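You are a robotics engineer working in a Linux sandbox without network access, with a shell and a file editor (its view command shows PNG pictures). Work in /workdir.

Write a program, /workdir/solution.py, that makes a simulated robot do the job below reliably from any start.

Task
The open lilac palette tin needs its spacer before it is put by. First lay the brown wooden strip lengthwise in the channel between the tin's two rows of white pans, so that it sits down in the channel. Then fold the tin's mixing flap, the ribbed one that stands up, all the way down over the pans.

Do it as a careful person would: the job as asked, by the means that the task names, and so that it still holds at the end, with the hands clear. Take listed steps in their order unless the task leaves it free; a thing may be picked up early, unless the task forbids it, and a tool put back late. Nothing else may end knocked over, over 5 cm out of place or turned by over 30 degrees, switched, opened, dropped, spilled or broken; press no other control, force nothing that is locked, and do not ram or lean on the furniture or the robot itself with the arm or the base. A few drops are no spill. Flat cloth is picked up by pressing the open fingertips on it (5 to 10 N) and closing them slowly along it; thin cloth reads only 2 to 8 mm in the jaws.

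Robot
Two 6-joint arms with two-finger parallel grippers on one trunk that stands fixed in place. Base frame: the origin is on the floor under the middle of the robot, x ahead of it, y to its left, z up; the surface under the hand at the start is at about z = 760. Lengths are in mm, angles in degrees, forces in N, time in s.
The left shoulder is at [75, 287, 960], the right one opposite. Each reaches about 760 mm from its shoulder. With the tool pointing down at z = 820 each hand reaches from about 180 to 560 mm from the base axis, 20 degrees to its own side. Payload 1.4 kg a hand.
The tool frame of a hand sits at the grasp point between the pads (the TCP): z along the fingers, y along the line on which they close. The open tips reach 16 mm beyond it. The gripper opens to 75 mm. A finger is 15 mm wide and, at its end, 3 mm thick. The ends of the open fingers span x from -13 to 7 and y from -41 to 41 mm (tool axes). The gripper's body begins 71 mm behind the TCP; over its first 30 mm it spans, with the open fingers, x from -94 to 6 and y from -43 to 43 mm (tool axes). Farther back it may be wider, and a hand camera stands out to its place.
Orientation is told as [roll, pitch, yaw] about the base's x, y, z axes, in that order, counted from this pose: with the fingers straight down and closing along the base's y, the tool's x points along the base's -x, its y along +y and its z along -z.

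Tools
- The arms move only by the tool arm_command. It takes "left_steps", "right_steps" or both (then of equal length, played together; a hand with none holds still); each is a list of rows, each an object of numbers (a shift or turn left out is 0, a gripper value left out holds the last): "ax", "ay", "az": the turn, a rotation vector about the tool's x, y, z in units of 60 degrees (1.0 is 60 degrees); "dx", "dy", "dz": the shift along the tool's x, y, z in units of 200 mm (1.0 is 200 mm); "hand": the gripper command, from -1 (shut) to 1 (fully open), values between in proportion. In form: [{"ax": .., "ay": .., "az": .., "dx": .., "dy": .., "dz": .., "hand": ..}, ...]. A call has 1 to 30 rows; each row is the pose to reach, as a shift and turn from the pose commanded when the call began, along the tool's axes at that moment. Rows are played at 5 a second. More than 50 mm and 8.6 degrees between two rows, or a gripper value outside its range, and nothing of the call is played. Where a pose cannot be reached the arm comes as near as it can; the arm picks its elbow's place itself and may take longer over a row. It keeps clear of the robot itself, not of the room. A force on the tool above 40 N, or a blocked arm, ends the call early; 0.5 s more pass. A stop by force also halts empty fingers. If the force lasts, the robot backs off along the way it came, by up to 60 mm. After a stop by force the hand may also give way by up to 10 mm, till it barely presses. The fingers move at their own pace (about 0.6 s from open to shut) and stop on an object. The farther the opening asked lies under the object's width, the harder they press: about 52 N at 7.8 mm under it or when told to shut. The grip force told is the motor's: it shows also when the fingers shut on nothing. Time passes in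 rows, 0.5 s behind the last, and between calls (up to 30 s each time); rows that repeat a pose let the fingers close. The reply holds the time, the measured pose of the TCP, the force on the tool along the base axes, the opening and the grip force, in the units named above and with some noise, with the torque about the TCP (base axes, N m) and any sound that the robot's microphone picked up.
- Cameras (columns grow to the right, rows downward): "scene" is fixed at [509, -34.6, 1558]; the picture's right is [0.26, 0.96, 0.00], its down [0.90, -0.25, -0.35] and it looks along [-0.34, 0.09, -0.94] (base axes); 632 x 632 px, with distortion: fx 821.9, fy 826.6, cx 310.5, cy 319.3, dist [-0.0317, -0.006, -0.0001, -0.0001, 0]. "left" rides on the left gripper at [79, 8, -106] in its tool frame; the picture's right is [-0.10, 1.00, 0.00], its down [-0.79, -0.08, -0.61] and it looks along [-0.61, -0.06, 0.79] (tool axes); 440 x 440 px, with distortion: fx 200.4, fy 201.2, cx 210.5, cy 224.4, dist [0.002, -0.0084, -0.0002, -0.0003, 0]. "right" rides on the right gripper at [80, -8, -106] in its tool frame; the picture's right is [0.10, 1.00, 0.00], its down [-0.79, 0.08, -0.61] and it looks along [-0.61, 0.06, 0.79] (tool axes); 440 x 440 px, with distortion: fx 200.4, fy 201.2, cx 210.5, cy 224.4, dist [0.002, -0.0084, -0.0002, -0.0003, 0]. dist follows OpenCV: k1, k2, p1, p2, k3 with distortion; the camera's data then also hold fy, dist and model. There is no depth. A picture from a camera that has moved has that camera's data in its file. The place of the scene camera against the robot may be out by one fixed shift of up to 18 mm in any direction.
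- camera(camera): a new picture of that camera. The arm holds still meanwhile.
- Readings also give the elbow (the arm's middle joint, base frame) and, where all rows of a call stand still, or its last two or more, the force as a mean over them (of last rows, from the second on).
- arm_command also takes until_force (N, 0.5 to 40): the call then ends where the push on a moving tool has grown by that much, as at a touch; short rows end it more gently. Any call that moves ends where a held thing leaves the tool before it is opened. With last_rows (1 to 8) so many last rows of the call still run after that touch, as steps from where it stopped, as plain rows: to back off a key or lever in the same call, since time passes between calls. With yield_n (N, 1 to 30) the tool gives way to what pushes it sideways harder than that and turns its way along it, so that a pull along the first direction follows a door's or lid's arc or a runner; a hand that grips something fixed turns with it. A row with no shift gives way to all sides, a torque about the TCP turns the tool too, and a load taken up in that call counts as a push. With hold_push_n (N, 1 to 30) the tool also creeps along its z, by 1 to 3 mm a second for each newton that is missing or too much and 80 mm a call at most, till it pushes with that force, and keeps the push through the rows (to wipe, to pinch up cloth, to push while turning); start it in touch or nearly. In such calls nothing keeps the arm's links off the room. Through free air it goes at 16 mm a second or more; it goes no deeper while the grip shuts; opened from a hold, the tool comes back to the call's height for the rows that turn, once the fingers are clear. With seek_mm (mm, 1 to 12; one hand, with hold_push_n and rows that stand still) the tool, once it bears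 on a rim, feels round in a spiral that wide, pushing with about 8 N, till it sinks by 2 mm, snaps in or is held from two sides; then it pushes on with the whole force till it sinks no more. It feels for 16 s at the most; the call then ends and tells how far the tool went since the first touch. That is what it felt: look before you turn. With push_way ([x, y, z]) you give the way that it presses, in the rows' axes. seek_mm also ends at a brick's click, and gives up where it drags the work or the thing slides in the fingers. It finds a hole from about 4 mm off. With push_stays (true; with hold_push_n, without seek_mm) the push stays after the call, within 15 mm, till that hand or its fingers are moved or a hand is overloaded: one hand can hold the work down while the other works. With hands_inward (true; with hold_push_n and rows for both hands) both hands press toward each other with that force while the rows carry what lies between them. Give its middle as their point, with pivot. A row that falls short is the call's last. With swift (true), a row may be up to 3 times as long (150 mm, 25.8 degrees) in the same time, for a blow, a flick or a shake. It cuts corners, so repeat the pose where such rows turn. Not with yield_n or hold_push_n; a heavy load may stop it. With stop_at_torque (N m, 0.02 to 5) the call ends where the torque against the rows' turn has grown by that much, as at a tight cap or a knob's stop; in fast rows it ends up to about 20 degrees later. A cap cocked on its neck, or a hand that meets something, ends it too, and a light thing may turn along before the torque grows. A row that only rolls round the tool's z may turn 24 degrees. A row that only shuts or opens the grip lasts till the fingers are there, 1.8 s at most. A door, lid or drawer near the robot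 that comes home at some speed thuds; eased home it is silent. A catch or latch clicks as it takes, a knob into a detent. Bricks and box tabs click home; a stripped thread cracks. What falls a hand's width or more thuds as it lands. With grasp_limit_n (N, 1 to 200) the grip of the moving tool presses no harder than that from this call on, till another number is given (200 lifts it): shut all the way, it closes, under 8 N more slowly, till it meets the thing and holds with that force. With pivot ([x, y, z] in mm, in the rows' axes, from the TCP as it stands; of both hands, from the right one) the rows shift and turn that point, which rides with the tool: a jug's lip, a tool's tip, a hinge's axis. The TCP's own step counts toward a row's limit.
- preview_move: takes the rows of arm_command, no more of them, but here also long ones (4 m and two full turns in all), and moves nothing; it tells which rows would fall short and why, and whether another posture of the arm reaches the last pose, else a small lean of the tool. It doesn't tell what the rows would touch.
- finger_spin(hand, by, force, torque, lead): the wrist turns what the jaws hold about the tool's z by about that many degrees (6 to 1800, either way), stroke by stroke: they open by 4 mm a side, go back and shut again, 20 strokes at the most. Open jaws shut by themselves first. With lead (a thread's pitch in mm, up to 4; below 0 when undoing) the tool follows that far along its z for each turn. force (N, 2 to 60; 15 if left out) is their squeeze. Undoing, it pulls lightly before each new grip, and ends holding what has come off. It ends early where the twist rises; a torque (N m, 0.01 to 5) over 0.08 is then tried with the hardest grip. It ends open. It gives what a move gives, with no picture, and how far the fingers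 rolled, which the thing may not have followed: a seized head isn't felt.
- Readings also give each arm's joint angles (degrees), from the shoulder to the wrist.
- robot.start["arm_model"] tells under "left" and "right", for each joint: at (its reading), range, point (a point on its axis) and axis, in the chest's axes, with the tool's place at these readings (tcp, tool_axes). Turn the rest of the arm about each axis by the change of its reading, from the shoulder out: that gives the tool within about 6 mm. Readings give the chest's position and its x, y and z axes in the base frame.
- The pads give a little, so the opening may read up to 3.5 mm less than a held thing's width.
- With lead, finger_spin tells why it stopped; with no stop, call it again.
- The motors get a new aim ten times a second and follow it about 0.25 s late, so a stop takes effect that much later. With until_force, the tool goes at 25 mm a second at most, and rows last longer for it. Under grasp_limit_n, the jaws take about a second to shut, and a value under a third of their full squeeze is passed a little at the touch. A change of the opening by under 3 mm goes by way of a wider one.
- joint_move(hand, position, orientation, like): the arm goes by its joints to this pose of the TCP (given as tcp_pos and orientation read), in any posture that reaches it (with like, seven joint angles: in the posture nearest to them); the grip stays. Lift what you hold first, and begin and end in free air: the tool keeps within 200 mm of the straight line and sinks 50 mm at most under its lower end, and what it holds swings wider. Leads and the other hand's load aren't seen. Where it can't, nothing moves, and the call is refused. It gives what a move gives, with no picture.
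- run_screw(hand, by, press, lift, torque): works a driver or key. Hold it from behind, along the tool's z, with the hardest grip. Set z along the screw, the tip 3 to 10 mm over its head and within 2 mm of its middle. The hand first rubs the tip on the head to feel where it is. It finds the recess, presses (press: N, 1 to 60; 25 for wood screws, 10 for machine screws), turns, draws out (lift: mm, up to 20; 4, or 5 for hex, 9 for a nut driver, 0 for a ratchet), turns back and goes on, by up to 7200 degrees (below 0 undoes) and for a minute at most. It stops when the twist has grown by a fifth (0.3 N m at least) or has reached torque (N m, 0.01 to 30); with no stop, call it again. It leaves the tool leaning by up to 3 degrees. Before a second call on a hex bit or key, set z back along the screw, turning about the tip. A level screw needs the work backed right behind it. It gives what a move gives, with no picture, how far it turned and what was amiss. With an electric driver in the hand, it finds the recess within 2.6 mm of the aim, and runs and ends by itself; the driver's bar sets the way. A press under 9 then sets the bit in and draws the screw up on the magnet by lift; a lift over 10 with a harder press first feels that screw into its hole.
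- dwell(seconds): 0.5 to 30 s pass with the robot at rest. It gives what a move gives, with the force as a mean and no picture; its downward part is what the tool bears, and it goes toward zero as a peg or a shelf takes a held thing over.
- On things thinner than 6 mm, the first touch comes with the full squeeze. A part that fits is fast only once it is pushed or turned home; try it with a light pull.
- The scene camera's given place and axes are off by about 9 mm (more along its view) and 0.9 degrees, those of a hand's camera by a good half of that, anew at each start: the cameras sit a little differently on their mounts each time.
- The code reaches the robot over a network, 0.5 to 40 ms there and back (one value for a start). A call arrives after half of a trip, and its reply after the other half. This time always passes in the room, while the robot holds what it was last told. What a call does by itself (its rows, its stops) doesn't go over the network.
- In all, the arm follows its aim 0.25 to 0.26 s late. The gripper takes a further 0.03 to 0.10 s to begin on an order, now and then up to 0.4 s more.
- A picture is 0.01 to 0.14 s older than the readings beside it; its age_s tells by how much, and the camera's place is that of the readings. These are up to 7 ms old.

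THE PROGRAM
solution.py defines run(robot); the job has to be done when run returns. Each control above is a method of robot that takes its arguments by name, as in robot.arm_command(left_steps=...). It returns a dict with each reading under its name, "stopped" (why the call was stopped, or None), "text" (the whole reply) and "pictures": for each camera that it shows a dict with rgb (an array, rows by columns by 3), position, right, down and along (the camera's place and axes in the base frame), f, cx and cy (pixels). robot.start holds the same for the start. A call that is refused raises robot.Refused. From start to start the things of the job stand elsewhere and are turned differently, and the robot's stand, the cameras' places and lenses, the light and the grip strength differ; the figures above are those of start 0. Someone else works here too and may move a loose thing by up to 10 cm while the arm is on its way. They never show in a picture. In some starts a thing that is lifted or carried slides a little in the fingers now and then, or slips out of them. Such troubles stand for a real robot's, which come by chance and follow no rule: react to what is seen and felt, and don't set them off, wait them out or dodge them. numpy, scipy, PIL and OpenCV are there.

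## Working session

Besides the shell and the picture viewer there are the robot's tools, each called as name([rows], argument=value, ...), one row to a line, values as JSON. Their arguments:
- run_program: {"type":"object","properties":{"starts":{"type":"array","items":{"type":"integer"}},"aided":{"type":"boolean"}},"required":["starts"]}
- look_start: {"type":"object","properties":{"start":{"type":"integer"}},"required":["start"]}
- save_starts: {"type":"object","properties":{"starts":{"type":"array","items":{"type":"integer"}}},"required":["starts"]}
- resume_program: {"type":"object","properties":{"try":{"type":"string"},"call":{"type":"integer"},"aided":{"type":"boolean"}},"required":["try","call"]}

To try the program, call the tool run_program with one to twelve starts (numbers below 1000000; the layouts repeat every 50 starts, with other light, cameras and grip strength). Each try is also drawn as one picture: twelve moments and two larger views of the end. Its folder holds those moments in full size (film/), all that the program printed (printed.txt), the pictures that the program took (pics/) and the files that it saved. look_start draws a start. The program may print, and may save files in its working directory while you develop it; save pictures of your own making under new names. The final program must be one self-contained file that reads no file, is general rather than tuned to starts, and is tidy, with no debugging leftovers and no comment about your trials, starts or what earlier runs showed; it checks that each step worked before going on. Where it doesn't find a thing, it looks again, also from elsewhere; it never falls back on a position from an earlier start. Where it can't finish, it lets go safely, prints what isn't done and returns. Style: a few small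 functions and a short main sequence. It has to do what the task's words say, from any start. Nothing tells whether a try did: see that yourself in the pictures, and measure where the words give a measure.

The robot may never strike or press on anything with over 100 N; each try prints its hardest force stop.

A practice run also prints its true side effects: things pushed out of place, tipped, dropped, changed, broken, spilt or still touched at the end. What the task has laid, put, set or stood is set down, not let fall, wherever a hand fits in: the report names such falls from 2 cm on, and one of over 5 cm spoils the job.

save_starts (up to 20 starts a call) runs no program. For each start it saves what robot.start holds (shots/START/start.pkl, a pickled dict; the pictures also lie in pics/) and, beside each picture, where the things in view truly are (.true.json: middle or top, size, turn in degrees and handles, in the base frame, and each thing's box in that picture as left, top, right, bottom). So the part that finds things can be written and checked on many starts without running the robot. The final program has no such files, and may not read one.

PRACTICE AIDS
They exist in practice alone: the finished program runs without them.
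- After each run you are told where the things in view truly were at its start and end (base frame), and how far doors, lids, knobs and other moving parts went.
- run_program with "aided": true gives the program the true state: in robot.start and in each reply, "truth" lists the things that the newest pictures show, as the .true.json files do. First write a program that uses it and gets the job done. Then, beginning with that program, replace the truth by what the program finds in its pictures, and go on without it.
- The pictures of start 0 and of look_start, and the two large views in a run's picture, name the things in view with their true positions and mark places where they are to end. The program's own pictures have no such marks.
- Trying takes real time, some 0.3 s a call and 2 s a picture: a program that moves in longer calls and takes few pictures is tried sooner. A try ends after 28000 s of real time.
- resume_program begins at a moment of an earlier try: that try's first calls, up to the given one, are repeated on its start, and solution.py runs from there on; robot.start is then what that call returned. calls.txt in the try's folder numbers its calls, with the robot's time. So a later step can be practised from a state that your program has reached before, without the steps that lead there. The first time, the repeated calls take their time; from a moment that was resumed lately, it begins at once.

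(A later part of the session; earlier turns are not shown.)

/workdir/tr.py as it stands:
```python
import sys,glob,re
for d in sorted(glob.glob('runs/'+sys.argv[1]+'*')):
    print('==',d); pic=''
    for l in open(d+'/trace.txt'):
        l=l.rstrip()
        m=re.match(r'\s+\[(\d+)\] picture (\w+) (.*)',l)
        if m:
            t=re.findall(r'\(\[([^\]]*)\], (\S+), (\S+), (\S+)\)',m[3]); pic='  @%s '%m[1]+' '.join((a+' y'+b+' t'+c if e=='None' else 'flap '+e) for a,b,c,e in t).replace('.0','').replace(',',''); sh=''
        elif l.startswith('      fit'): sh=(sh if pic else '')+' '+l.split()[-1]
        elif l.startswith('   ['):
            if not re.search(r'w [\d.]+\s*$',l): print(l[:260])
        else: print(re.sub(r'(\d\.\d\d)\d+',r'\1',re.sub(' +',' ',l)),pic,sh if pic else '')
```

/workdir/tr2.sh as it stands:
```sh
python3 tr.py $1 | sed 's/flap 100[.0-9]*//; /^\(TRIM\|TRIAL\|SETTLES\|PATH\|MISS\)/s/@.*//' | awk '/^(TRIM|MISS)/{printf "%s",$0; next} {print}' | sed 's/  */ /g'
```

run_program(starts=[1,2,3,4,5,6], aided=true)

```text
start 1: the program ran to its end; ended at 139 s after 78 calls; force stops 0; side effects: none; picture: runs/017_start1/film.png
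truly, at the start (base frame, mm): wooden strip middle [308.0, 50.0, 765.0], turned -127.0 degrees; pan rack channel top [409.0, -105.0, 765.0], turned -90.0 degrees; mixing flap middle [369.0, -105.0, 809.0], turned to 100.0 degrees (shut 0.0, open 184.0); pan rack spring tab middle [380.0, -155.0, 769.0], turned to -1.3 degrees (shut -5.0, open 12.0); half pan middle [390.0, -155.0, 770.0], turned -90.0 degrees; pan rack spring tab middle [380.0, -138.0, 769.0], turned to -1.3 degrees (shut -5.0, open 12.0); half pan middle [390.0, -138.0, 770.0], turned -90.0 degrees; pan rack spring tab middle [380.0, -122.0, 769.0], turned to -1.3 degrees (shut -5.0, open 12.0); half pan middle [390.0, -122.0, 770.0], turned -90.0 degrees; half pan middle [427.0, -155.0, 770.0], turned -90.0 degrees; pan rack spring tab middle [380.0, -105.0, 769.0], turned to -1.3 degrees (shut -5.0, open 12.0); half pan middle [427.0, -138.0, 770.0], turned -90.0 degrees; half pan middle [390.0, -105.0, 770.0], turned -90.0 degrees; half pan middle [427.0, -122.0, 770.0], turned -90.0 degrees; pan rack spring tab middle [380.0, -88.0, 769.0], turned to -1.3 degrees (shut -5.0, open 12.0); pan rack spring tab middle [380.0, -55.0, 769.0], turned to -1.3 degrees (shut -5.0, open 12.0)
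truly, at the end (base frame, mm): wooden strip middle [411.0, -105.0, 770.0], turned -90.0 degrees; pan rack channel top [412.0, -104.0, 765.0], turned -90.0 degrees; mixing flap middle [412.0, -104.0, 777.0], turned to -0.0 degrees (shut 0.0, open 184.0); steel ruler middle [410.0, 440.0, 761.0], turned -89.0 degrees; pencil middle [455.0, 419.0, 763.0], turned -93.0 degrees; half pan middle [430.0, -154.0, 770.0], turned -90.0 degrees; paint tube middle [552.0, -383.0, 769.0], turned -89.0 degrees; paint tube middle [550.0, -324.0, 769.0], turned -87.0 degrees; paint tube middle [554.0, -356.0, 769.0], turned -90.0 degrees; watercolour paper sheet middle [545.0, 400.0, 760.0]; paint tube middle [557.0, -408.0, 769.0], turned -86.0 degrees; paint tube middle [552.0, -439.0, 769.0], turned -91.0 degrees; half pan middle [430.0, -138.0, 770.0], turned -90.0 degrees; eraser middle [465.0, 570.0, 766.0], turned -65.0 degrees; paint tube middle [553.0, -463.0, 769.0], turned -86.0 degrees; half pan middle [430.0, -120.0, 770.0], turned -90.0 degrees
truly, parts that move: mixing flap turns from 0 (shut) to 184 (open) degrees: 100 at the start, -0 to 100.6 on the way, -0 at the end; pan rack spring tab turns from -5 (shut) to 12 (open) degrees: -1.3 at the start, -1.3 to -1.3 on the way, -1.3 at the end; pan rack spring tab turns from -5 (shut) to 12 (open) degrees: -1.3 at the start, -1.3 to -1.3 on the way, -1.3 at the end; pan rack spring tab turns from -5 (shut) to 12 (open) degrees: -1.3 at the start, -1.3 to -1.3 on the way, -1.3 at the end; pan rack spring tab turns from -5 (shut) to 12 (open) degrees: -1.3 at the start, -1.3 to -1.3 on the way, -1.3 at the end; pan rack spring tab turns from -5 (shut) to 12 (open) degrees: -1.3 at the start, -1.3 to -1.3 on the way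, -1.3 at the end; pan rack spring tab turns from -5 (shut) to 12 (open) degrees: -1.3 at the start, -1.3 to -1.3 on the way, -1.3 at the end; pan rack spring tab turns from -5 (shut) to 12 (open) degrees: -1.3 at the start, -1.3 to -1.3 on the way, -1.3 at the end
Done: the strip lies in the channel and the flap is down.

start 2: the program ran to its end; ended at 120 s after 66 calls; force stops 0; side effects: none; picture: runs/017_start2/film.png
truly, at the start (base frame, mm): wooden strip middle [322.0, 123.0, 765.0], turned -19.0 degrees; pan rack channel top [459.0, -55.0, 765.0], turned -90.0 degrees; mixing flap middle [419.0, -55.0, 809.0], turned to 100.0 degrees (shut 0.0, open 184.0); half pan middle [440.0, -5.0, 770.0], turned -90.0 degrees; half pan middle [440.0, -22.0, 770.0], turned -90.0 degrees; half pan middle [477.0, -5.0, 770.0], turned -90.0 degrees; half pan middle [440.0, -38.0, 770.0], turned -90.0 degrees; half pan middle [477.0, -22.0, 770.0], turned -90.0 degrees; half pan middle [440.0, -105.0, 770.0], turned -90.0 degrees; half pan middle [440.0, -88.0, 770.0], turned -90.0 degrees; half pan middle [440.0, -55.0, 770.0], turned -90.0 degrees; half pan middle [477.0, -38.0, 770.0], turned -90.0 degrees; half pan middle [440.0, -72.0, 770.0], turned -90.0 degrees; palette tin middle [459.0, -55.0, 769.0], turned -90.0 degrees; pan rack middle [459.0, -55.0, 768.0], turned -90.0 degrees; half pan middle [477.0, -55.0, 770.0], turned -90.0 degrees
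truly, at the end (base frame, mm): wooden strip middle [461.0, -56.0, 770.0], turned 90.0 degrees; pan rack channel top [461.0, -56.0, 765.0], turned -90.0 degrees; mixing flap middle [460.0, -55.0, 777.0], turned to -0.0 degrees (shut 0.0, open 184.0); steel ruler middle [460.0, 490.0, 761.0], turned -89.0 degrees; pencil middle [505.0, 469.0, 763.0], turned -93.0 degrees; paint tube middle [602.0, -389.0, 769.0], turned -91.0 degrees; paint tube middle [602.0, -333.0, 769.0], turned -89.0 degrees; paint tube middle [603.0, -413.0, 769.0], turned -86.0 degrees; paint tube middle [607.0, -358.0, 769.0], turned -86.0 degrees; paint tube middle [604.0, -306.0, 769.0], turned -90.0 degrees; paint tube middle [600.0, -274.0, 769.0], turned -87.0 degrees; half pan middle [479.0, -106.0, 770.0], turned -90.0 degrees; watercolour paper sheet middle [595.0, 450.0, 760.0]; paint tube middle [612.0, -437.0, 769.0], turned -78.0 degrees; half pan middle [479.0, -89.0, 770.0], turned -90.0 degrees; eraser middle [515.0, 620.0, 766.0], turned -65.0 degrees
truly, parts that move: mixing flap turns from 0 (shut) to 184 (open) degrees: 100 at the start, -0 to 100.1 on the way, -0 at the end; pan rack spring tab turns from -5 (shut) to 12 (open) degrees: -1.3 at the start, -1.3 to -1.3 on the way, -1.3 at the end; pan rack spring tab turns from -5 (shut) to 12 (open) degrees: -1.3 at the start, -1.3 to -1.3 on the way, -1.3 at the end; pan rack spring tab turns from -5 (shut) to 12 (open) degrees: -1.3 at the start, -1.3 to -1.3 on the way, -1.3 at the end; pan rack spring tab turns from -5 (shut) to 12 (open) degrees: -1.3 at the start, -1.3 to -1.3 on the way, -1.3 at the end; pan rack spring tab turns from -5 (shut) to 12 (open) degrees: -1.3 at the start, -1.3 to -1.3 on the way, -1.3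 at the end; pan rack spring tab turns from -5 (shut) to 12 (open) degrees: -1.3 at the start, -1.4 to -1.3 on the way, -1.3 at the end; palette lid turns from 0 (shut) to 180 (open) degrees: 180 at the start, 180 to 180 on the way, 180 at the end
Done: the strip lies in the channel and the flap is down.

start 3: the program ran to its end; ended at 89 s after 62 calls; force stops 0; side effects: none; picture: runs/017_start3/film.png
truly, at the start (base frame, mm): wooden strip middle [370.0, 84.0, 765.0], turned 149.0 degrees; pan rack channel top [459.0, -105.0, 765.0], turned -90.0 degrees; mixing flap middle [419.0, -105.0, 809.0], turned to 100.0 degrees (shut 0.0, open 184.0); half pan middle [440.0, -155.0, 770.0], turned -90.0 degrees; half pan middle [440.0, -138.0, 770.0], turned -90.0 degrees; half pan middle [440.0, -122.0, 770.0], turned -90.0 degrees; half pan middle [440.0, -105.0, 770.0], turned -90.0 degrees; half pan middle [440.0, -88.0, 770.0], turned -90.0 degrees; half pan middle [440.0, -72.0, 770.0], turned -90.0 degrees; palette tin middle [459.0, -105.0, 769.0], turned -90.0 degrees; pan rack middle [459.0, -105.0, 768.0], turned -90.0 degrees; half pan middle [440.0, -55.0, 770.0], turned -90.0 degrees; half pan middle [477.0, -155.0, 770.0], turned -90.0 degrees; half pan middle [477.0, -138.0, 770.0], turned -90.0 degrees; half pan middle [477.0, -122.0, 770.0], turned -90.0 degrees; half pan middle [477.0, -105.0, 770.0], turned -90.0 degrees
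truly, at the end (base frame, mm): wooden strip middle [397.0, -81.0, 765.0], turned 91.0 degrees; pan rack channel top [459.0, -105.0, 765.0], turned -90.0 degrees; mixing flap middle [419.0, -105.0, 809.0], turned to 100.0 degrees (shut 0.0, open 184.0); steel ruler middle [460.0, 440.0, 761.0], turned -89.0 degrees; pencil middle [505.0, 419.0, 763.0], turned -93.0 degrees; half pan middle [440.0, -155.0, 770.0], turned -90.0 degrees; half pan middle [440.0, -138.0, 770.0], turned -90.0 degrees; half pan middle [477.0, -155.0, 770.0], turned -90.0 degrees; half pan middle [440.0, -122.0, 770.0], turned -90.0 degrees; half pan middle [477.0, -138.0, 770.0], turned -90.0 degrees; eraser middle [515.0, 570.0, 766.0], turned -65.0 degrees; watercolour paper sheet middle [595.0, 400.0, 760.0]; half pan middle [440.0, -105.0, 770.0], turned -90.0 degrees; paint tube middle [602.0, -383.0, 769.0], turned -89.0 degrees; paint tube middle [600.0, -324.0, 769.0], turned -87.0 degrees; half pan middle [477.0, -122.0, 770.0], turned -90.0 degrees
truly, parts that move: mixing flap turns from 0 (shut) to 184 (open) degrees: 100 at the start, 100 to 100 on the way, 100 at the end; palette lid turns from 0 (shut) to 180 (open) degrees: 180 at the start, 180 to 180 on the way, 180 at the end; pan rack spring tab turns from -5 (shut) to 12 (open) degrees: -1.3 at the start, -1.3 to -1.3 on the way, -1.3 at the end
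Not done: the strip is not laid and the flap is not folded (no hand can get at the strip).

start 4: the program ran to its end; ended at 175 s after 104 calls; force stops 0; side effects: none; picture: runs/017_start4/film.png
truly, at the start (base frame, mm): wooden strip middle [307.0, 108.0, 765.0], turned -51.0 degrees; pan rack channel top [409.0, -55.0, 765.0], turned -90.0 degrees; mixing flap middle [369.0, -55.0, 809.0], turned to 100.0 degrees (shut 0.0, open 184.0); half pan middle [390.0, -5.0, 770.0], turned -90.0 degrees; half pan middle [390.0, -22.0, 770.0], turned -90.0 degrees; half pan middle [427.0, -5.0, 770.0], turned -90.0 degrees; half pan middle [390.0, -38.0, 770.0], turned -90.0 degrees; half pan middle [427.0, -22.0, 770.0], turned -90.0 degrees; half pan middle [390.0, -55.0, 770.0], turned -90.0 degrees; half pan middle [427.0, -38.0, 770.0], turned -90.0 degrees; half pan middle [390.0, -105.0, 770.0], turned -90.0 degrees; palette tin middle [409.0, -55.0, 769.0], turned -90.0 degrees; pan rack middle [409.0, -55.0, 768.0], turned -90.0 degrees; half pan middle [390.0, -88.0, 770.0], turned -90.0 degrees; half pan middle [390.0, -72.0, 770.0], turned -90.0 degrees; half pan middle [427.0, -55.0, 770.0], turned -90.0 degrees
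truly, at the end (base frame, mm): wooden strip middle [412.0, -58.0, 770.0], turned -89.0 degrees; pan rack channel top [413.0, -55.0, 765.0], turned -89.0 degrees; mixing flap middle [413.0, -54.0, 777.0], turned to -0.0 degrees (shut 0.0, open 184.0); steel ruler middle [410.0, 490.0, 761.0], turned -89.0 degrees; pencil middle [455.0, 469.0, 763.0], turned -93.0 degrees; paint tube middle [552.0, -389.0, 769.0], turned -91.0 degrees; paint tube middle [552.0, -333.0, 769.0], turned -89.0 degrees; paint tube middle [557.0, -358.0, 769.0], turned -86.0 degrees; paint tube middle [553.0, -413.0, 769.0], turned -86.0 degrees; paint tube middle [554.0, -306.0, 769.0], turned -90.0 degrees; paint tube middle [550.0, -274.0, 769.0], turned -87.0 degrees; watercolour paper sheet middle [545.0, 450.0, 760.0]; paint tube middle [562.0, -437.0, 769.0], turned -78.0 degrees; tube cap middle [591.0, -389.0, 774.0], turned -91.0 degrees; tube cap middle [591.0, -410.0, 774.0], turned -86.0 degrees; tube cap middle [599.0, -429.0, 774.0], turned -78.0 degrees
truly, parts that move: mixing flap turns from 0 (shut) to 184 (open) degrees: 100 at the start, -0 to 100.1 on the way, -0 at the end; pan rack spring tab turns from -5 (shut) to 12 (open) degrees: -1.3 at the start, -1.4 to -1.3 on the way, -1.4 at the end; pan rack spring tab turns from -5 (shut) to 12 (open) degrees: -1.3 at the start, -1.3 to -1.3 on the way, -1.3 at the end; pan rack spring tab turns from -5 (shut) to 12 (open) degrees: -1.3 at the start, -1.3 to -1.3 on the way, -1.3 at the end; palette lid turns from 0 (shut) to 180 (open) degrees: 180 at the start, 180 to 180 on the way, 180 at the end; pan rack spring tab turns from -5 (shut) to 12 (open) degrees: -1.3 at the start, -1.3 to -1.3 on the way, -1.3 at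 the end; pan rack spring tab turns from -5 (shut) to 12 (open) degrees: -1.3 at the start, -1.3 to -1.3 on the way, -1.3 at the end; pan rack spring tab turns from -5 (shut) to 12 (open) degrees: -1.3 at the start, -1.3 to -1.3 on the way, -1.3 at the end
Done: the strip lies in the channel and the flap is down.

start 5: the program ran to its end; ended at 199 s after 123 calls; force stops 1, the hardest at 40 N; side effects: none; picture: runs/017_start5/film.png
truly, at the start (base frame, mm): wooden strip middle [366.0, 128.0, 765.0], turned -31.0 degrees; pan rack channel top [459.0, -55.0, 765.0], turned -90.0 degrees; mixing flap middle [419.0, -55.0, 809.0], turned to 100.0 degrees (shut 0.0, open 184.0); half pan middle [440.0, -105.0, 770.0], turned -90.0 degrees; half pan middle [440.0, -88.0, 770.0], turned -90.0 degrees; half pan middle [440.0, -72.0, 770.0], turned -90.0 degrees; half pan middle [477.0, -105.0, 770.0], turned -90.0 degrees; half pan middle [440.0, -55.0, 770.0], turned -90.0 degrees; half pan middle [477.0, -88.0, 770.0], turned -90.0 degrees; half pan middle [477.0, -72.0, 770.0], turned -90.0 degrees; half pan middle [440.0, -38.0, 770.0], turned -90.0 degrees; palette tin middle [459.0, -55.0, 769.0], turned -90.0 degrees; pan rack middle [459.0, -55.0, 768.0], turned -90.0 degrees; half pan middle [477.0, -55.0, 770.0], turned -90.0 degrees; half pan middle [440.0, -22.0, 770.0], turned -90.0 degrees; half pan middle [440.0, -5.0, 770.0], turned -90.0 degrees
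truly, at the end (base frame, mm): wooden strip middle [459.0, -59.0, 770.0], turned -90.0 degrees; pan rack channel top [459.0, -56.0, 765.0], turned -90.0 degrees; mixing flap middle [461.0, -56.0, 777.0], turned to -0.0 degrees (shut 0.0, open 184.0); steel ruler middle [460.0, 490.0, 761.0], turned -89.0 degrees; pencil middle [505.0, 469.0, 763.0], turned -93.0 degrees; paint tube middle [602.0, -389.0, 769.0], turned -91.0 degrees; paint tube middle [603.0, -413.0, 769.0], turned -86.0 degrees; paint tube middle [607.0, -358.0, 769.0], turned -86.0 degrees; paint tube middle [604.0, -306.0, 769.0], turned -90.0 degrees; watercolour paper sheet middle [595.0, 450.0, 760.0]; paint tube middle [600.0, -274.0, 769.0], turned -87.0 degrees; paint tube middle [612.0, -437.0, 769.0], turned -78.0 degrees; eraser middle [515.0, 620.0, 766.0], turned -65.0 degrees; tube cap middle [642.0, -306.0, 774.0], turned -90.0 degrees; tube cap middle [638.0, -272.0, 774.0], turned -87.0 degrees; tube cap middle [649.0, -429.0, 774.0], turned -78.0 degrees
truly, parts that move: mixing flap turns from 0 (shut) to 184 (open) degrees: 100 at the start, -0 to 100.1 on the way, -0 at the end; pan rack spring tab turns from -5 (shut) to 12 (open) degrees: -1.3 at the start, -1.4 to -1.3 on the way, -1.4 at the end; pan rack spring tab turns from -5 (shut) to 12 (open) degrees: -1.3 at the start, -1.3 to -1.3 on the way, -1.3 at the end; pan rack spring tab turns from -5 (shut) to 12 (open) degrees: -1.3 at the start, -1.3 to -1.3 on the way, -1.3 at the end; palette lid turns from 0 (shut) to 180 (open) degrees: 180 at the start, 180 to 180 on the way, 180 at the end; pan rack spring tab turns from -5 (shut) to 12 (open) degrees: -1.3 at the start, -1.3 to -1.3 on the way, -1.3 at the end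; pan rack spring tab turns from -5 (shut) to 12 (open) degrees: -1.3 at the start, -1.3 to -1.3 on the way, -1.3 at the end; pan rack spring tab turns from -5 (shut) to 12 (open) degrees: -1.3 at the start, -1.3 to -1.3 on the way, -1.3 at the end
Done: the strip lies in the channel and the flap is down.

start 6: the program ran to its end; ended at 180 s after 91 calls; force stops 0; side effects: none; picture: runs/017_start6/film.png
truly, at the start (base frame, mm): wooden strip middle [407.0, 116.0, 765.0], turned 54.0 degrees; pan rack channel top [509.0, -55.0, 765.0], turned -90.0 degrees; mixing flap middle [469.0, -55.0, 809.0], turned to 100.0 degrees (shut 0.0, open 184.0); pan rack spring tab middle [480.0, -105.0, 769.0], turned to -1.3 degrees (shut -5.0, open 12.0); pan rack spring tab middle [480.0, -88.0, 769.0], turned to -1.3 degrees (shut -5.0, open 12.0); pan rack spring tab middle [480.0, -72.0, 769.0], turned to -1.3 degrees (shut -5.0, open 12.0); half pan middle [490.0, -105.0, 770.0], turned -90.0 degrees; half pan middle [490.0, -88.0, 770.0], turned -90.0 degrees; pan rack spring tab middle [480.0, -55.0, 769.0], turned to -1.3 degrees (shut -5.0, open 12.0); half pan middle [490.0, -72.0, 770.0], turned -90.0 degrees; pan rack spring tab middle [480.0, -38.0, 769.0], turned to -1.3 degrees (shut -5.0, open 12.0); half pan middle [490.0, -55.0, 770.0], turned -90.0 degrees; pan rack spring tab middle [480.0, -5.0, 769.0], turned to -1.3 degrees (shut -5.0, open 12.0); pan rack spring tab middle [480.0, -22.0, 769.0], turned to -1.3 degrees (shut -5.0, open 12.0); half pan middle [490.0, -38.0, 770.0], turned -90.0 degrees; half pan middle [490.0, -5.0, 770.0], turned -90.0 degrees
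truly, at the end (base frame, mm): wooden strip middle [513.0, -56.0, 770.0], turned 90.0 degrees; pan rack channel top [513.0, -56.0, 765.0], turned -90.0 degrees; mixing flap middle [512.0, -55.0, 777.0], turned to -0.0 degrees (shut 0.0, open 184.0); steel ruler middle [510.0, 490.0, 761.0], turned -89.0 degrees; pencil middle [555.0, 469.0, 763.0], turned -93.0 degrees; paint tube middle [652.0, -333.0, 769.0], turned -89.0 degrees; paint tube middle [652.0, -389.0, 769.0], turned -91.0 degrees; paint tube middle [653.0, -413.0, 769.0], turned -86.0 degrees; paint tube middle [657.0, -358.0, 769.0], turned -86.0 degrees; paint tube middle [654.0, -306.0, 769.0], turned -90.0 degrees; paint tube middle [650.0, -274.0, 769.0], turned -87.0 degrees; watercolour paper sheet middle [645.0, 450.0, 760.0]; paint tube middle [662.0, -437.0, 769.0], turned -78.0 degrees; eraser middle [565.0, 620.0, 766.0], turned -65.0 degrees; palette tin middle [512.0, -55.0, 769.0], turned -90.0 degrees; pan rack middle [513.0, -56.0, 768.0], turned -90.0 degrees
truly, parts that move: mixing flap turns from 0 (shut) to 184 (open) degrees: 100 at the start, -0 to 100.2 on the way, -0 at the end; pan rack spring tab turns from -5 (shut) to 12 (open) degrees: -1.3 at the start, -1.3 to -1.3 on the way, -1.3 at the end; pan rack spring tab turns from -5 (shut) to 12 (open) degrees: -1.3 at the start, -1.3 to -1.3 on the way, -1.3 at the end; pan rack spring tab turns from -5 (shut) to 12 (open) degrees: -1.3 at the start, -1.3 to -1.3 on the way, -1.3 at the end; pan rack spring tab turns from -5 (shut) to 12 (open) degrees: -1.3 at the start, -1.3 to -1.3 on the way, -1.3 at the end; pan rack spring tab turns from -5 (shut) to 12 (open) degrees: -1.3 at the start, -1.3 to -1.3 on the way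, -1.3 at the end; pan rack spring tab turns from -5 (shut) to 12 (open) degrees: -1.3 at the start, -1.3 to -1.3 on the way, -1.3 at the end; pan rack spring tab turns from -5 (shut) to 12 (open) degrees: -1.3 at the start, -1.3 to -1.3 on the way, -1.3 at the end
Done: the strip lies in the channel and the flap is down.
```

```bash
cd /workdir && sh tr2.sh 017 | cut -c1-150
```

```text
== runs/017_start1
WOOD 0.0 @6 308 50 765 y-127 t0 
WOOD 0.0 @19 294 120 765 y-124 t0 
PICK right touch - vision 1.59 @28 294 120 765 y-124 t0 1.00
PICK depth 4.72 width 13.8 @28 294 120 765 y-124 t0 1.00
PICK held [-10.1 -0.5 -2. ] @36 291 118 787 y-124 t1 1.00
MOVED (np.float64(0.12), np.float64(0.02)) @37 291 118 787 y-124 t1 0.95
ROLL 12 @37 291 118 787 y-124 t1 0.95
SIGHT [ -2.9 -54.9 20.3 -3.7 53.1 20.8] tips 27.47 @41 406 -107 800 y-90 t1 1.00 0.93
SIGHT [ -4.3 -54.2 4.8 -4.7 52.7 19.7] tips 17.45 @43 405 -107 792 y-90 t15 1.00 0.93
SIGHT [ -2. -53.2 8.3 -2.1 53.8 23.4] tips 21.10 @45 408 -106 795 y-90 t14 1.00 0.94
SIGHT [ -0.3 -52.1 -6. 1. 55.5 3.7] tips 4.31 @47 412 -106 778 y-90 t9 0.79 0.97
SIGHT [ 0.1 -53.5 -5.4 0.2 54.5 -2.6] tips 2.55 @49 412 -106 776 y-90 t3 0.89 0.89
WOOD 1.0 @56 411 -105 770 y-90 t0 
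TOP [ 3.5 -7.9 2.8] less 1.59 by survey [ 3. -7.7 4.1] @66 411 -105 770 y-90 t0 0.91
 [71] r 131.2 [427.0, -122.8, 794.1] [1.7, -27.0, 90.0] F [-3.1, -1.0, 2.7] w 4.2 ['heard: thud']
FLAP 2.68 wood 0.0 lilac 0.83 @77 411 -105 770 y-90 t0 flap -0 
Done: the strip lies in the channel and the flap is down. @77 411 -105 770 y-90 t0 flap -0 
cpu 15.61 @77 411 -105 770 y-90 t0 flap -0 
== runs/017_start2
WOOD 0.0 @6 322 123 765 y-19 t0 
PICK right touch - vision 1.84 @15 322 123 765 y-19 t0 1.00
PICK depth 4.30 width 13.8 @15 322 123 765 y-19 t0 1.00
PICK held [-10.2 -0.2 -3. ] @23 321 121 780 y-18 t1 1.00
MOVED (np.float64(0.31), np.float64(0.03)) @24 321 121 780 y-18 t1 0.99
ROLL 12 @24 321 121 780 y-18 t1 0.99
SIGHT [ 1.3 -53. 15. 0.5 55. 16.3] tips 23.56 @29 460 -55 796 y90 t2 1.00 0.92
SIGHT [ -4. -53.3 5.5 -3.6 53.5 21.9] tips 19.85 @31 456 -57 793 y90 t16 1.00 0.96
SIGHT [ -2.5 -53.2 8.4 -3.1 53.8 23.3] tips 22.16 @33 457 -56 796 y90 t16 1.00 0.95
SIGHT [ -0.4 -50.2 -7.1 0.7 57.4 1.6] tips 3.69 @35 460 -55 777 y89 t11 0.73 0.88
SIGHT [ 0. -50.9 -6.8 0.8 57.1 -4.8] tips 1.55 @37 461 -56 774 y90 t4 0.82 0.93
WOOD 1.0 @45 461 -56 770 y90 t0 
TOP [ 3.9 -9.8 2.5] less 1.84 by survey [ 2.9 -9. 7.9] @54 461 -56 770 y90 t0 0.88
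 [59] r 111.7 [472.4, -72.3, 797.9] [-0.2, -29.3, 89.1] F [-7.0, -2.4, 1.4] w 5.9 ['heard: thud']
FLAP 2.18 wood 0.0 lilac 0.67 @65 461 -56 770 y90 t0 flap -0 
Done: the strip lies in the channel and the flap is down. @65 461 -56 770 y90 t0 flap -0 
cpu 12.19 @65 461 -56 770 y90 t0 flap -0 
== runs/017_start3
WOOD 0.0 @6 370 84 765 y149 t0 
PICK left touch - vision 1.67 @15 370 84 765 y149 t0 0.99
PICK depth 4.73 width 13.6 @15 370 84 765 y149 t0 0.99
PICK held [-11.1 0.7 -2.5] @23 366 85 788 y148 t1 1.00
MOVED (np.float64(0.15), np.float64(0.01)) @24 366 85 788 y148 t1 0.87
WOOD 0.0 @47 335 -84 765 y90 t0 
WOOD 0.0 @60 397 -81 765 y91 t0 
Not done: the strip is not laid and the flap is not folded (no hand can get at the strip). @62 397 -81 765 y91 t0 0.95
cpu 11.05 @62 397 -81 765 y91 t0 0.95
== runs/017_start4
WOOD 0.0 @6 307 108 765 y-51 t0 
PICK left touch - vision 0.75 @15 307 108 765 y-51 t0 1.00
PICK depth 4.42 width 13.9 @15 307 108 765 y-51 t0 1.00
PICK held [-10. 0. -1.4] @23 303 111 793 y-51 t1 1.00
MOVED (np.float64(0.20), np.float64(0.07)) @24 304 111 794 y-51 t1 0.98
WOOD 0.0 @42 282 -16 765 y-93 t0 
PICK right touch - vision 1.64 @51 282 -16 765 y-93 t0 1.00
SETTLED 2 0.08 @51 282 -16 765 y-93 t0 1.00
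PICK depth 4.70 width 13.8 @51 282 -16 765 y-93 t0 1.00
PICK held [-10. -1.1 -2. ] @60 279 -18 785 y-93 t1 1.00
MOVED (np.float64(0.30), np.float64(0.00)) @61 279 -18 785 y-93 t1 0.85
ROLL 12 @61 279 -18 785 y-93 t1 0.85
SIGHT [ 1.9 -55.6 13.2 2.1 52.4 12.5] tips 19.92 @65 411 -59 794 y-90 t1 1.00 0.97
SIGHT [ -2.7 -49.9 8.1 -2.9 56.8 24.7] tips 21.36 @67 408 -55 797 y-89 t15 1.00 0.95
SIGHT [ -1.3 -54.9 7.5 -0.9 52.1 22.2] tips 19.94 @69 409 -60 795 y-90 t14 1.00 0.94
SIGHT [ -2.7 -53.3 7.2 -2.4 53.7 22.4] tips 19.83 @71 408 -58 795 y-90 t15 1.00 0.98
SIGHT [ -1.6 -49.5 -7. 0.9 58.2 1.3] tips 2.20 @73 412 -59 777 y-90 t9 0.69 0.98
SIGHT [ -0.9 -51.2 -6.4 0.5 56.7 -3. ] tips 1.40 @75 413 -59 776 y-88 t4 0.83 0.98
WOOD 1.0 @82 411 -59 770 y-89 t0 
TOP [ 5.5 -12.1 2.1] less 1.64 by survey [ 2.1 -7.3 6.2] @92 412 -58 770 y-89 t0 0.69
 [98] r 167.8 [420.6, -65.9, 800.4] [-2.0, -30.0, 88.6] F [-2.4, -0.5, 2.6] w 4.8 ['heard: thud']
FLAP 2.88 wood 0.0 lilac 0.66 @103 412 -58 770 y-89 t0 flap -0 
Done: the strip lies in the channel and the flap is down. @103 412 -58 770 y-89 t0 flap -0 
cpu 18.32 @103 412 -58 770 y-89 t0 flap -0 
== runs/017_start5
WOOD 0.0 @6 366 128 765 y-31 t0 
PICK left touch - vision 1.81 @15 366 128 765 y-31 t0 1.00
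PICK depth 4.54 width 13.9 @15 366 128 765 y-31 t0 1.00
PICK held [-10.2 0.6 -2.9] @23 361 130 786 y-32 t1 1.00
MOVED (np.float64(0.26), np.float64(0.11)) @24 361 130 786 y-32 t1 0.75
 [41] l 55.9 [338.7, -30.8, 784.2] [2.6, -29.2, -91.8] F [2.4, -2.0, 2.6] w 27.6 stopped in row 1 (left hand): the force on the tool passed its limit 
 [42] l 57.6 [337.7, -27.0, 877.1] [1.8, -28.4, -91.4] F [0.2, -0.1, -3.7] w 27.6 ['stops so far: 1, the hardest at 40 N']
 [43] l 58.5 [336.5, -23.9, 879.2] [1.1, -27.7, -90.9] F [-5.2, 3.4, -2.3] w 27.6 ['stops so far: 1, the hardest at 40 N']
 [44] l 61.8 [301.8, 368.2, 951.5] [0.2, -10.3, -30.2] F [-5.3, -2.6, -3.2] w 27.6 ['stops so far: 1, the hardest at 40 N']
 [46] r 65.3 [442.2, -112.1, 891.6] [1.3, -29.1, 89.4] F [-9.3, -3.0, -1.9] w 75.1 ['stops so far: 1, the hardest at 40 N']
WOOD 0.0 @48 348 -36 765 y-95 t0 
 [49] r 68.6 [305.4, -368.3, 949.7] [2.8, -12.9, 30.1] F [-1.4, 1.7, -1.4] w 75.1 ['stops so far: 1, the hardest at 40 N']
 [51] r 72.9 [342.4, -47.0, 889.9] [3.4, -28.2, 82.0] F [-0.1, -1.7, 0.1] w 33.9 ['stops so far: 1, the hardest at 40 N']
 [52] r 73.8 [347.3, -42.9, 840.3] [2.6, -28.9, 82.6] F [0.9, 0.7, 2.4] w 33.9 ['stops so far: 1, the hardest at 40 N']
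 [54] r 79.8 [344.0, -44.6, 804.5] [3.2, -28.9, 83.3] F [-3.9, -2.2, 0.3] w 33.9 ['stops so far: 1, the hardest at 40 N']
 [56] r 81.5 [342.5, -44.7, 883.0] [3.7, -28.5, 83.2] F [-0.3, -0.6, -2.1] w 33.9 ['stops so far: 1, the hardest at 40 N']
 [57] r 84.4 [301.9, -368.3, 951.4] [2.8, -13.0, 29.5] F [-4.5, 3.4, -3.7] w 33.9 ['stops so far: 1, the hardest at 40 N']
 [59] r 87.8 [441.2, -110.9, 890.7] [1.5, -29.4, 89.1] F [-5.5, -2.0, -0.3] w 74.5 ['stops so far: 1, the hardest at 40 N']
WOOD 0.0 @61 281 -52 765 y-96 t0 
 [62] r 91.2 [306.4, -370.5, 949.3] [2.8, -13.0, 29.9] F [3.7, -1.0, 0.8] w 74.5 ['stops so far: 1, the hardest at 40 N']
 [64] r 95.3 [277.9, -60.6, 887.8] [3.3, -27.9, 80.7] F [-4.3, -4.3, -0.8] w 34.5 ['stops so far: 1, the hardest at 40 N']
 [65] r 96.2 [281.8, -56.4, 841.0] [2.8, -28.5, 81.1] F [-3.3, -1.7, 1.7] w 34.5 ['stops so far: 1, the hardest at 40 N']
 [67] r 102.2 [274.1, -59.9, 801.9] [3.5, -28.5, 81.9] F [-2.1, -1.3, -0.8] w 34.5 ['stops so far: 1, the hardest at 40 N']
 [69] r 108.0 [275.4, -58.8, 789.5] [3.4, -28.3, 81.8] F [-1.3, -0.4, 0.8] w 34.5 ['stops so far: 1, the hardest at 40 N']
 [71] r 109.1 [278.2, -55.7, 782.0] [2.7, -29.1, 82.0] F [-3.1, -2.0, 2.8] w 34.5 ['stops so far: 1, the hardest at 40 N']
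 [72] r 109.9 [277.4, -56.1, 779.5] [2.9, -28.9, 81.9] F [-1.0, -1.9, 4.1] w 34.5 ['stops so far: 1, the hardest at 40 N']
 [73] r 110.6 [277.7, -56.4, 779.3] [2.9, -28.9, 81.8] F [-0.8, -1.1, 7.3] w 34.5 ['stops so far: 1, the hardest at 40 N']
 [74] r 111.4 [277.6, -56.1, 778.7] [3.0, -29.0, 81.8] F [-2.2, -3.6, 13.4] w 34.5 ['stops so far: 1, the hardest at 40 N']
PICK right touch - vision 2.10 @70 281 -52 765 y-96 t0 1.00
 [75] r 116.9 [275.7, -58.0, 784.6] [3.2, -28.6, 81.5] F [-0.5, 0.1, -0.1] w 34.5 ['stops so far: 1, the hardest at 40 N']
 [76] r 118.1 [275.7, -58.0, 784.6] [3.2, -28.6, 81.5] F [0.6, -0.3, -0.3] w 13.7 ['stops so far: 1, the hardest at 40 N']
PICK depth 4.11 width 13.7 @70 281 -52 765 y-96 t0 1.00
 [77] r 119.4 [273.0, -60.1, 809.5] [3.7, -28.0, 81.3] F [-0.4, -0.3, -2.1] w 13.7 ['stops so far: 1, the hardest at 40 N']
PICK held [-10.1 -0.6 -2.7] @78 278 -54 790 y-96 t1 1.00
MOVED (np.float64(0.55), np.float64(0.02)) @79 278 -54 790 y-96 t1 0.73
 [80] r 122.7 [339.6, -204.7, 809.8] [0.9, -29.3, 88.4] F [-2.3, 0.5, 0.1] w 13.7 ['stops so far: 1, the hardest at 40 N']
 [81] r 124.1 [454.8, -206.8, 811.0] [0.8, -29.2, 88.5] F [-8.7, 0.5, 1.3] w 13.7 ['stops so far: 1, the hardest at 40 N']
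 [82] r 125.6 [455.0, -66.1, 816.6] [1.9, -29.5, 88.3] F [-7.0, -3.8, -0.4] w 13.7 ['stops so far: 1, the hardest at 40 N']
ROLL 12 @79 278 -54 790 y-96 t1 0.73
SIGHT [ -2.1 -54.4 17. -2.2 53.6 17.6] tips 25.00 @83 457 -58 798 y-89 t0 1.00 0.93
 [84] r 132.1 [461.6, -69.1, 811.2] [17.4, -36.2, 81.2] F [3.8, 1.2, -0.9] w 13.7 ['stops so far: 1, the hardest at 40 N']
SIGHT [ -0.6 -54. 4. -1.7 52.8 19.8] tips 17.75 @85 459 -58 792 y-89 t15 1.00 0.97
 [86] r 138.0 [459.2, -68.1, 811.9] [17.7, -35.8, 80.4] F [1.6, -0.3, -0.6] w 13.7 ['stops so far: 1, the hardest at 40 N']
SIGHT [ -3.6 -53.5 5. -3.2 53.4 20.2] tips 18.53 @87 457 -58 793 y-90 t15 1.00 0.97
 [88] r 143.9 [461.0, -68.1, 815.6] [17.1, -35.9, 80.9] F [-3.6, -2.0, -0.6] w 13.7 ['stops so far: 1, the hardest at 40 N']
SIGHT [ -1.6 -52.7 9.1 -2.1 54.3 24.2] tips 22.54 @89 458 -57 797 y-89 t15 1.00 0.99
 [90] r 150.8 [462.7, -68.3, 796.2] [10.6, -34.8, 83.5] F [2.4, 0.0, 0.6] w 13.7 ['stops so far: 1, the hardest at 40 N']
SIGHT [ -0.6 -49.8 -6.7 1.1 57.9 1. ] tips 3.12 @91 462 -59 777 y-90 t9 0.79 0.95
 [92] r 154.9 [460.7, -68.4, 794.4] [2.8, -32.7, 88.3] F [0.0, -0.1, 1.0] w 13.7 ['stops so far: 1, the hardest at 40 N']
SIGHT [ -0.4 -51.4 -6. 0.9 56.6 -3.5] tips 2.08 @93 462 -60 776 y-89 t4 0.88 0.96
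 [94] r 156.6 [459.4, -70.3, 794.4] [3.3, -32.2, 88.0] F [-3.7, -1.1, -0.8] w 18.9 ['stops so far: 1, the hardest at 40 N']
 [95] r 158.2 [457.2, -71.6, 880.2] [4.2, -31.9, 87.5] F [0.6, 0.2, -2.3] w 18.9 ['stops so far: 1, the hardest at 40 N']
 [96] r 158.9 [455.7, -72.0, 883.5] [4.8, -31.6, 87.2] F [0.3, -0.3, -2.4] w 18.9 ['stops so far: 1, the hardest at 40 N']
 [97] r 161.8 [306.0, -366.9, 951.1] [2.4, -12.8, 29.7] F [3.9, -0.8, 1.0] w 18.9 ['stops so far: 1, the hardest at 40 N']
 [99] r 165.5 [442.2, -111.1, 890.9] [1.3, -29.0, 89.3] F [-8.9, -1.7, -0.8] w 74.6 ['stops so far: 1, the hardest at 40 N']
WOOD 1.0 @101 459 -59 770 y-90 t0 
 [102] r 167.1 [453.5, -67.5, 851.3] [1.4, -29.5, 88.5] F [-3.0, -2.4, 0.9] w 5.2 ['stops so far: 1, the hardest at 40 N']
 [103] r 173.0 [454.6, -65.3, 809.0] [1.0, -29.1, 88.7] F [-0.4, 0.5, 1.0] w 5.2 ['stops so far: 1, the hardest at 40 N']
 [104] r 173.8 [455.9, -64.1, 809.0] [0.6, -29.2, 88.9] F [-1.5, -0.7, 1.0] w 5.2 ['stops so far: 1, the hardest at 40 N']
 [105] r 174.5 [457.6, -63.6, 807.9] [0.3, -29.4, 89.1] F [-0.3, 0.0, 2.1] w 5.2 ['stops so far: 1, the hardest at 40 N']
 [106] r 175.3 [457.4, -63.7, 804.1] [0.3, -29.4, 89.1] F [-1.3, -0.1, 2.4] w 5.2 ['stops so far: 1, the hardest at 40 N']
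 [107] r 176.0 [457.8, -63.5, 799.8] [0.3, -29.4, 89.1] F [0.0, 0.1, 1.3] w 5.2 ['stops so far: 1, the hardest at 40 N']
 [108] r 176.8 [457.4, -63.5, 795.6] [0.3, -29.4, 89.1] F [1.7, 0.0, 1.9] w 5.2 ['stops so far: 1, the hardest at 40 N']
 [109] r 177.5 [457.3, -63.6, 794.3] [0.3, -29.4, 89.1] F [-0.8, -0.8, 2.8] w 5.3 ['stops so far: 1, the hardest at 40 N']
 [110] r 178.2 [458.0, -64.4, 793.8] [0.2, -29.4, 88.9] F [-3.0, -0.1, 5.0] w 5.3 ['stops so far: 1, the hardest at 40 N']
TOP [ 1.3 -7.7 2.5] less 2.10 by survey [ 2. -8.6 6.2] @111 459 -59 770 y-90 t0 0.98
 [112] r 180.3 [456.8, -65.3, 881.6] [1.2, -29.0, 88.5] F [-4.1, -0.3, -3.0] w 5.2 ['stops so far: 1, the hardest at 40 N']
 [113] r 181.4 [379.8, -74.9, 887.3] [1.7, -29.2, 88.5] F [6.3, 2.4, 0.9] w 5.2 ['stops so far: 1, the hardest at 40 N']
 [114] r 182.6 [389.5, -76.3, 838.3] [1.6, -28.9, 88.5] F [-3.8, -0.8, 0.3] w 5.2 ['stops so far: 1, the hardest at 40 N']
 [115] r 187.6 [466.1, -77.6, 816.4] [1.3, -28.6, 88.5] F [-5.3, -0.8, 0.1] w 5.2 ['stops so far: 1, the hardest at 40 N']
 [116] r 191.0 [472.9, -76.8, 801.5] [0.7, -28.8, 88.8] F [-2.0, 0.7, 1.8] w 5.2 ['stops so far: 1, the hardest at 40 N']
 [117] r 191.7 [473.0, -76.6, 796.9] [0.8, -28.8, 88.7] F [-2.9, -0.5, 1.2] w 5.3 ['heard: thud', 'stops so far: 1, the hardest at 40 N']
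 [118] r 192.5 [473.4, -76.5, 796.7] [0.7, -28.8, 88.8] F [-1.3, -1.0, 3.4] w 5.3 ['stops so far: 1, the hardest at 40 N']
 [119] r 193.2 [473.3, -76.0, 796.3] [0.7, -28.8, 88.8] F [-2.4, -0.4, 4.4] w 5.3 ['stops so far: 1, the hardest at 40 N']
 [120] r 194.9 [471.6, -77.3, 879.8] [1.7, -28.3, 88.4] F [-1.8, 0.1, -1.9] w 5.2 ['stops so far: 1, the hardest at 40 N']
 [121] r 195.9 [430.7, -112.0, 887.1] [1.5, -28.5, 88.4] F [7.1, 2.6, 0.9] w 75.1 ['stops so far: 1, the hardest at 40 N']
FLAP 2.47 wood 0.0 lilac 0.84 @122 459 -59 770 y-90 t0 flap -0 
Done: the strip lies in the channel and the flap is down. @122 459 -59 770 y-90 t0 flap -0 
 [123] r 198.7 [304.3, -367.9, 949.9] [2.2, -12.7, 29.9] F [1.3, -0.3, -0.7] w 75.1 ['stops so far: 1, the hardest at 40 N']
cpu 20.52 @122 459 -59 770 y-90 t0 flap -0 
== runs/017_start6
WOOD 0.0 @6 407 116 765 y54 t0 
WOOD 0.0 @18 365 191 765 y52 t0 
PICK right touch - vision 1.34 @27 365 191 765 y52 t0 1.00
SETTLED 3 0.43 @27 365 191 765 y52 t0 1.00
PICK depth 5.33 width 13.8 @27 365 191 765 y52 t0 1.00
PICK held [-9.6 -0.6 -1. ] @38 362 189 768 y51 t1 1.00
MOVED (np.float64(0.07), np.float64(0.02)) @39 362 189 769 y51 t1 0.95
ROLL 12 @39 362 189 769 y51 t1 0.95
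SIGHT [ 0.3 -56.4 11.5 0.2 51.6 11.6] tips 17.60 @43 509 -58 792 y90 t1 1.00 0.91
SETTLED 2 0.49 @43 509 -58 792 y90 t1 1.00 0.91
SIGHT [ -5.5 -51.3 8.3 -5.8 55.5 24.7] tips 20.68 @46 505 -55 796 y90 t16 1.00 0.94
SIGHT [ -2.1 -52.8 7.1 -2.2 54.1 22.1] tips 18.96 @48 508 -56 794 y90 t15 1.00 0.97
SIGHT [ 1.1 -52.8 -1.8 2.1 54.6 9.8] tips 8.77 @50 511 -56 784 y89 t10 1.00 1.00
SIGHT [ -1.6 -54.2 6.6 -0.6 53.1 18.1] tips 17.12 @52 509 -57 792 y89 t11 1.00 0.97
SIGHT [ -4.3 -53.8 9.3 -4. 53.1 25.1] tips 21.45 @54 506 -57 797 y90 t15 1.00 0.97
SIGHT [ -3.7 -53.7 8.7 -3.8 53.2 23.6] tips 20.42 @56 507 -57 796 y90 t15 1.00 0.97
SIGHT [ -0.4 -50.6 -6.7 0.7 57. 3.2] tips 2.54 @58 511 -57 778 y89 t10 0.71 0.96
SIGHT [ 0. -53. -4.9 0.6 54.9 -1.9] tips 2.06 @60 513 -57 777 y90 t3 0.84 0.89
WOOD 1.0 @68 513 -56 770 y90 t0 
SETTLED 2 2.20 @68 513 -56 770 y90 t0 
TOP [ 1.7 -10.1 3.2] less 1.34 by survey [ 1.6 -8.6 9.4] @78 513 -56 770 y90 t0 0.91
 [85] r 172.7 [530.0, -62.4, 805.4] [-6.1, -31.3, 93.7] F [1.2, 0.9, 2.5] w 5.3 ['heard: thud']
FLAP 2.19 wood 0.0 lilac 0.88 @90 513 -56 770 y90 t0 flap -0 
Done: the strip lies in the channel and the flap is down. @90 513 -56 770 y90 t0 flap -0 
cpu 17.13 @90 513 -56 770 y90 t0 flap -0 
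```

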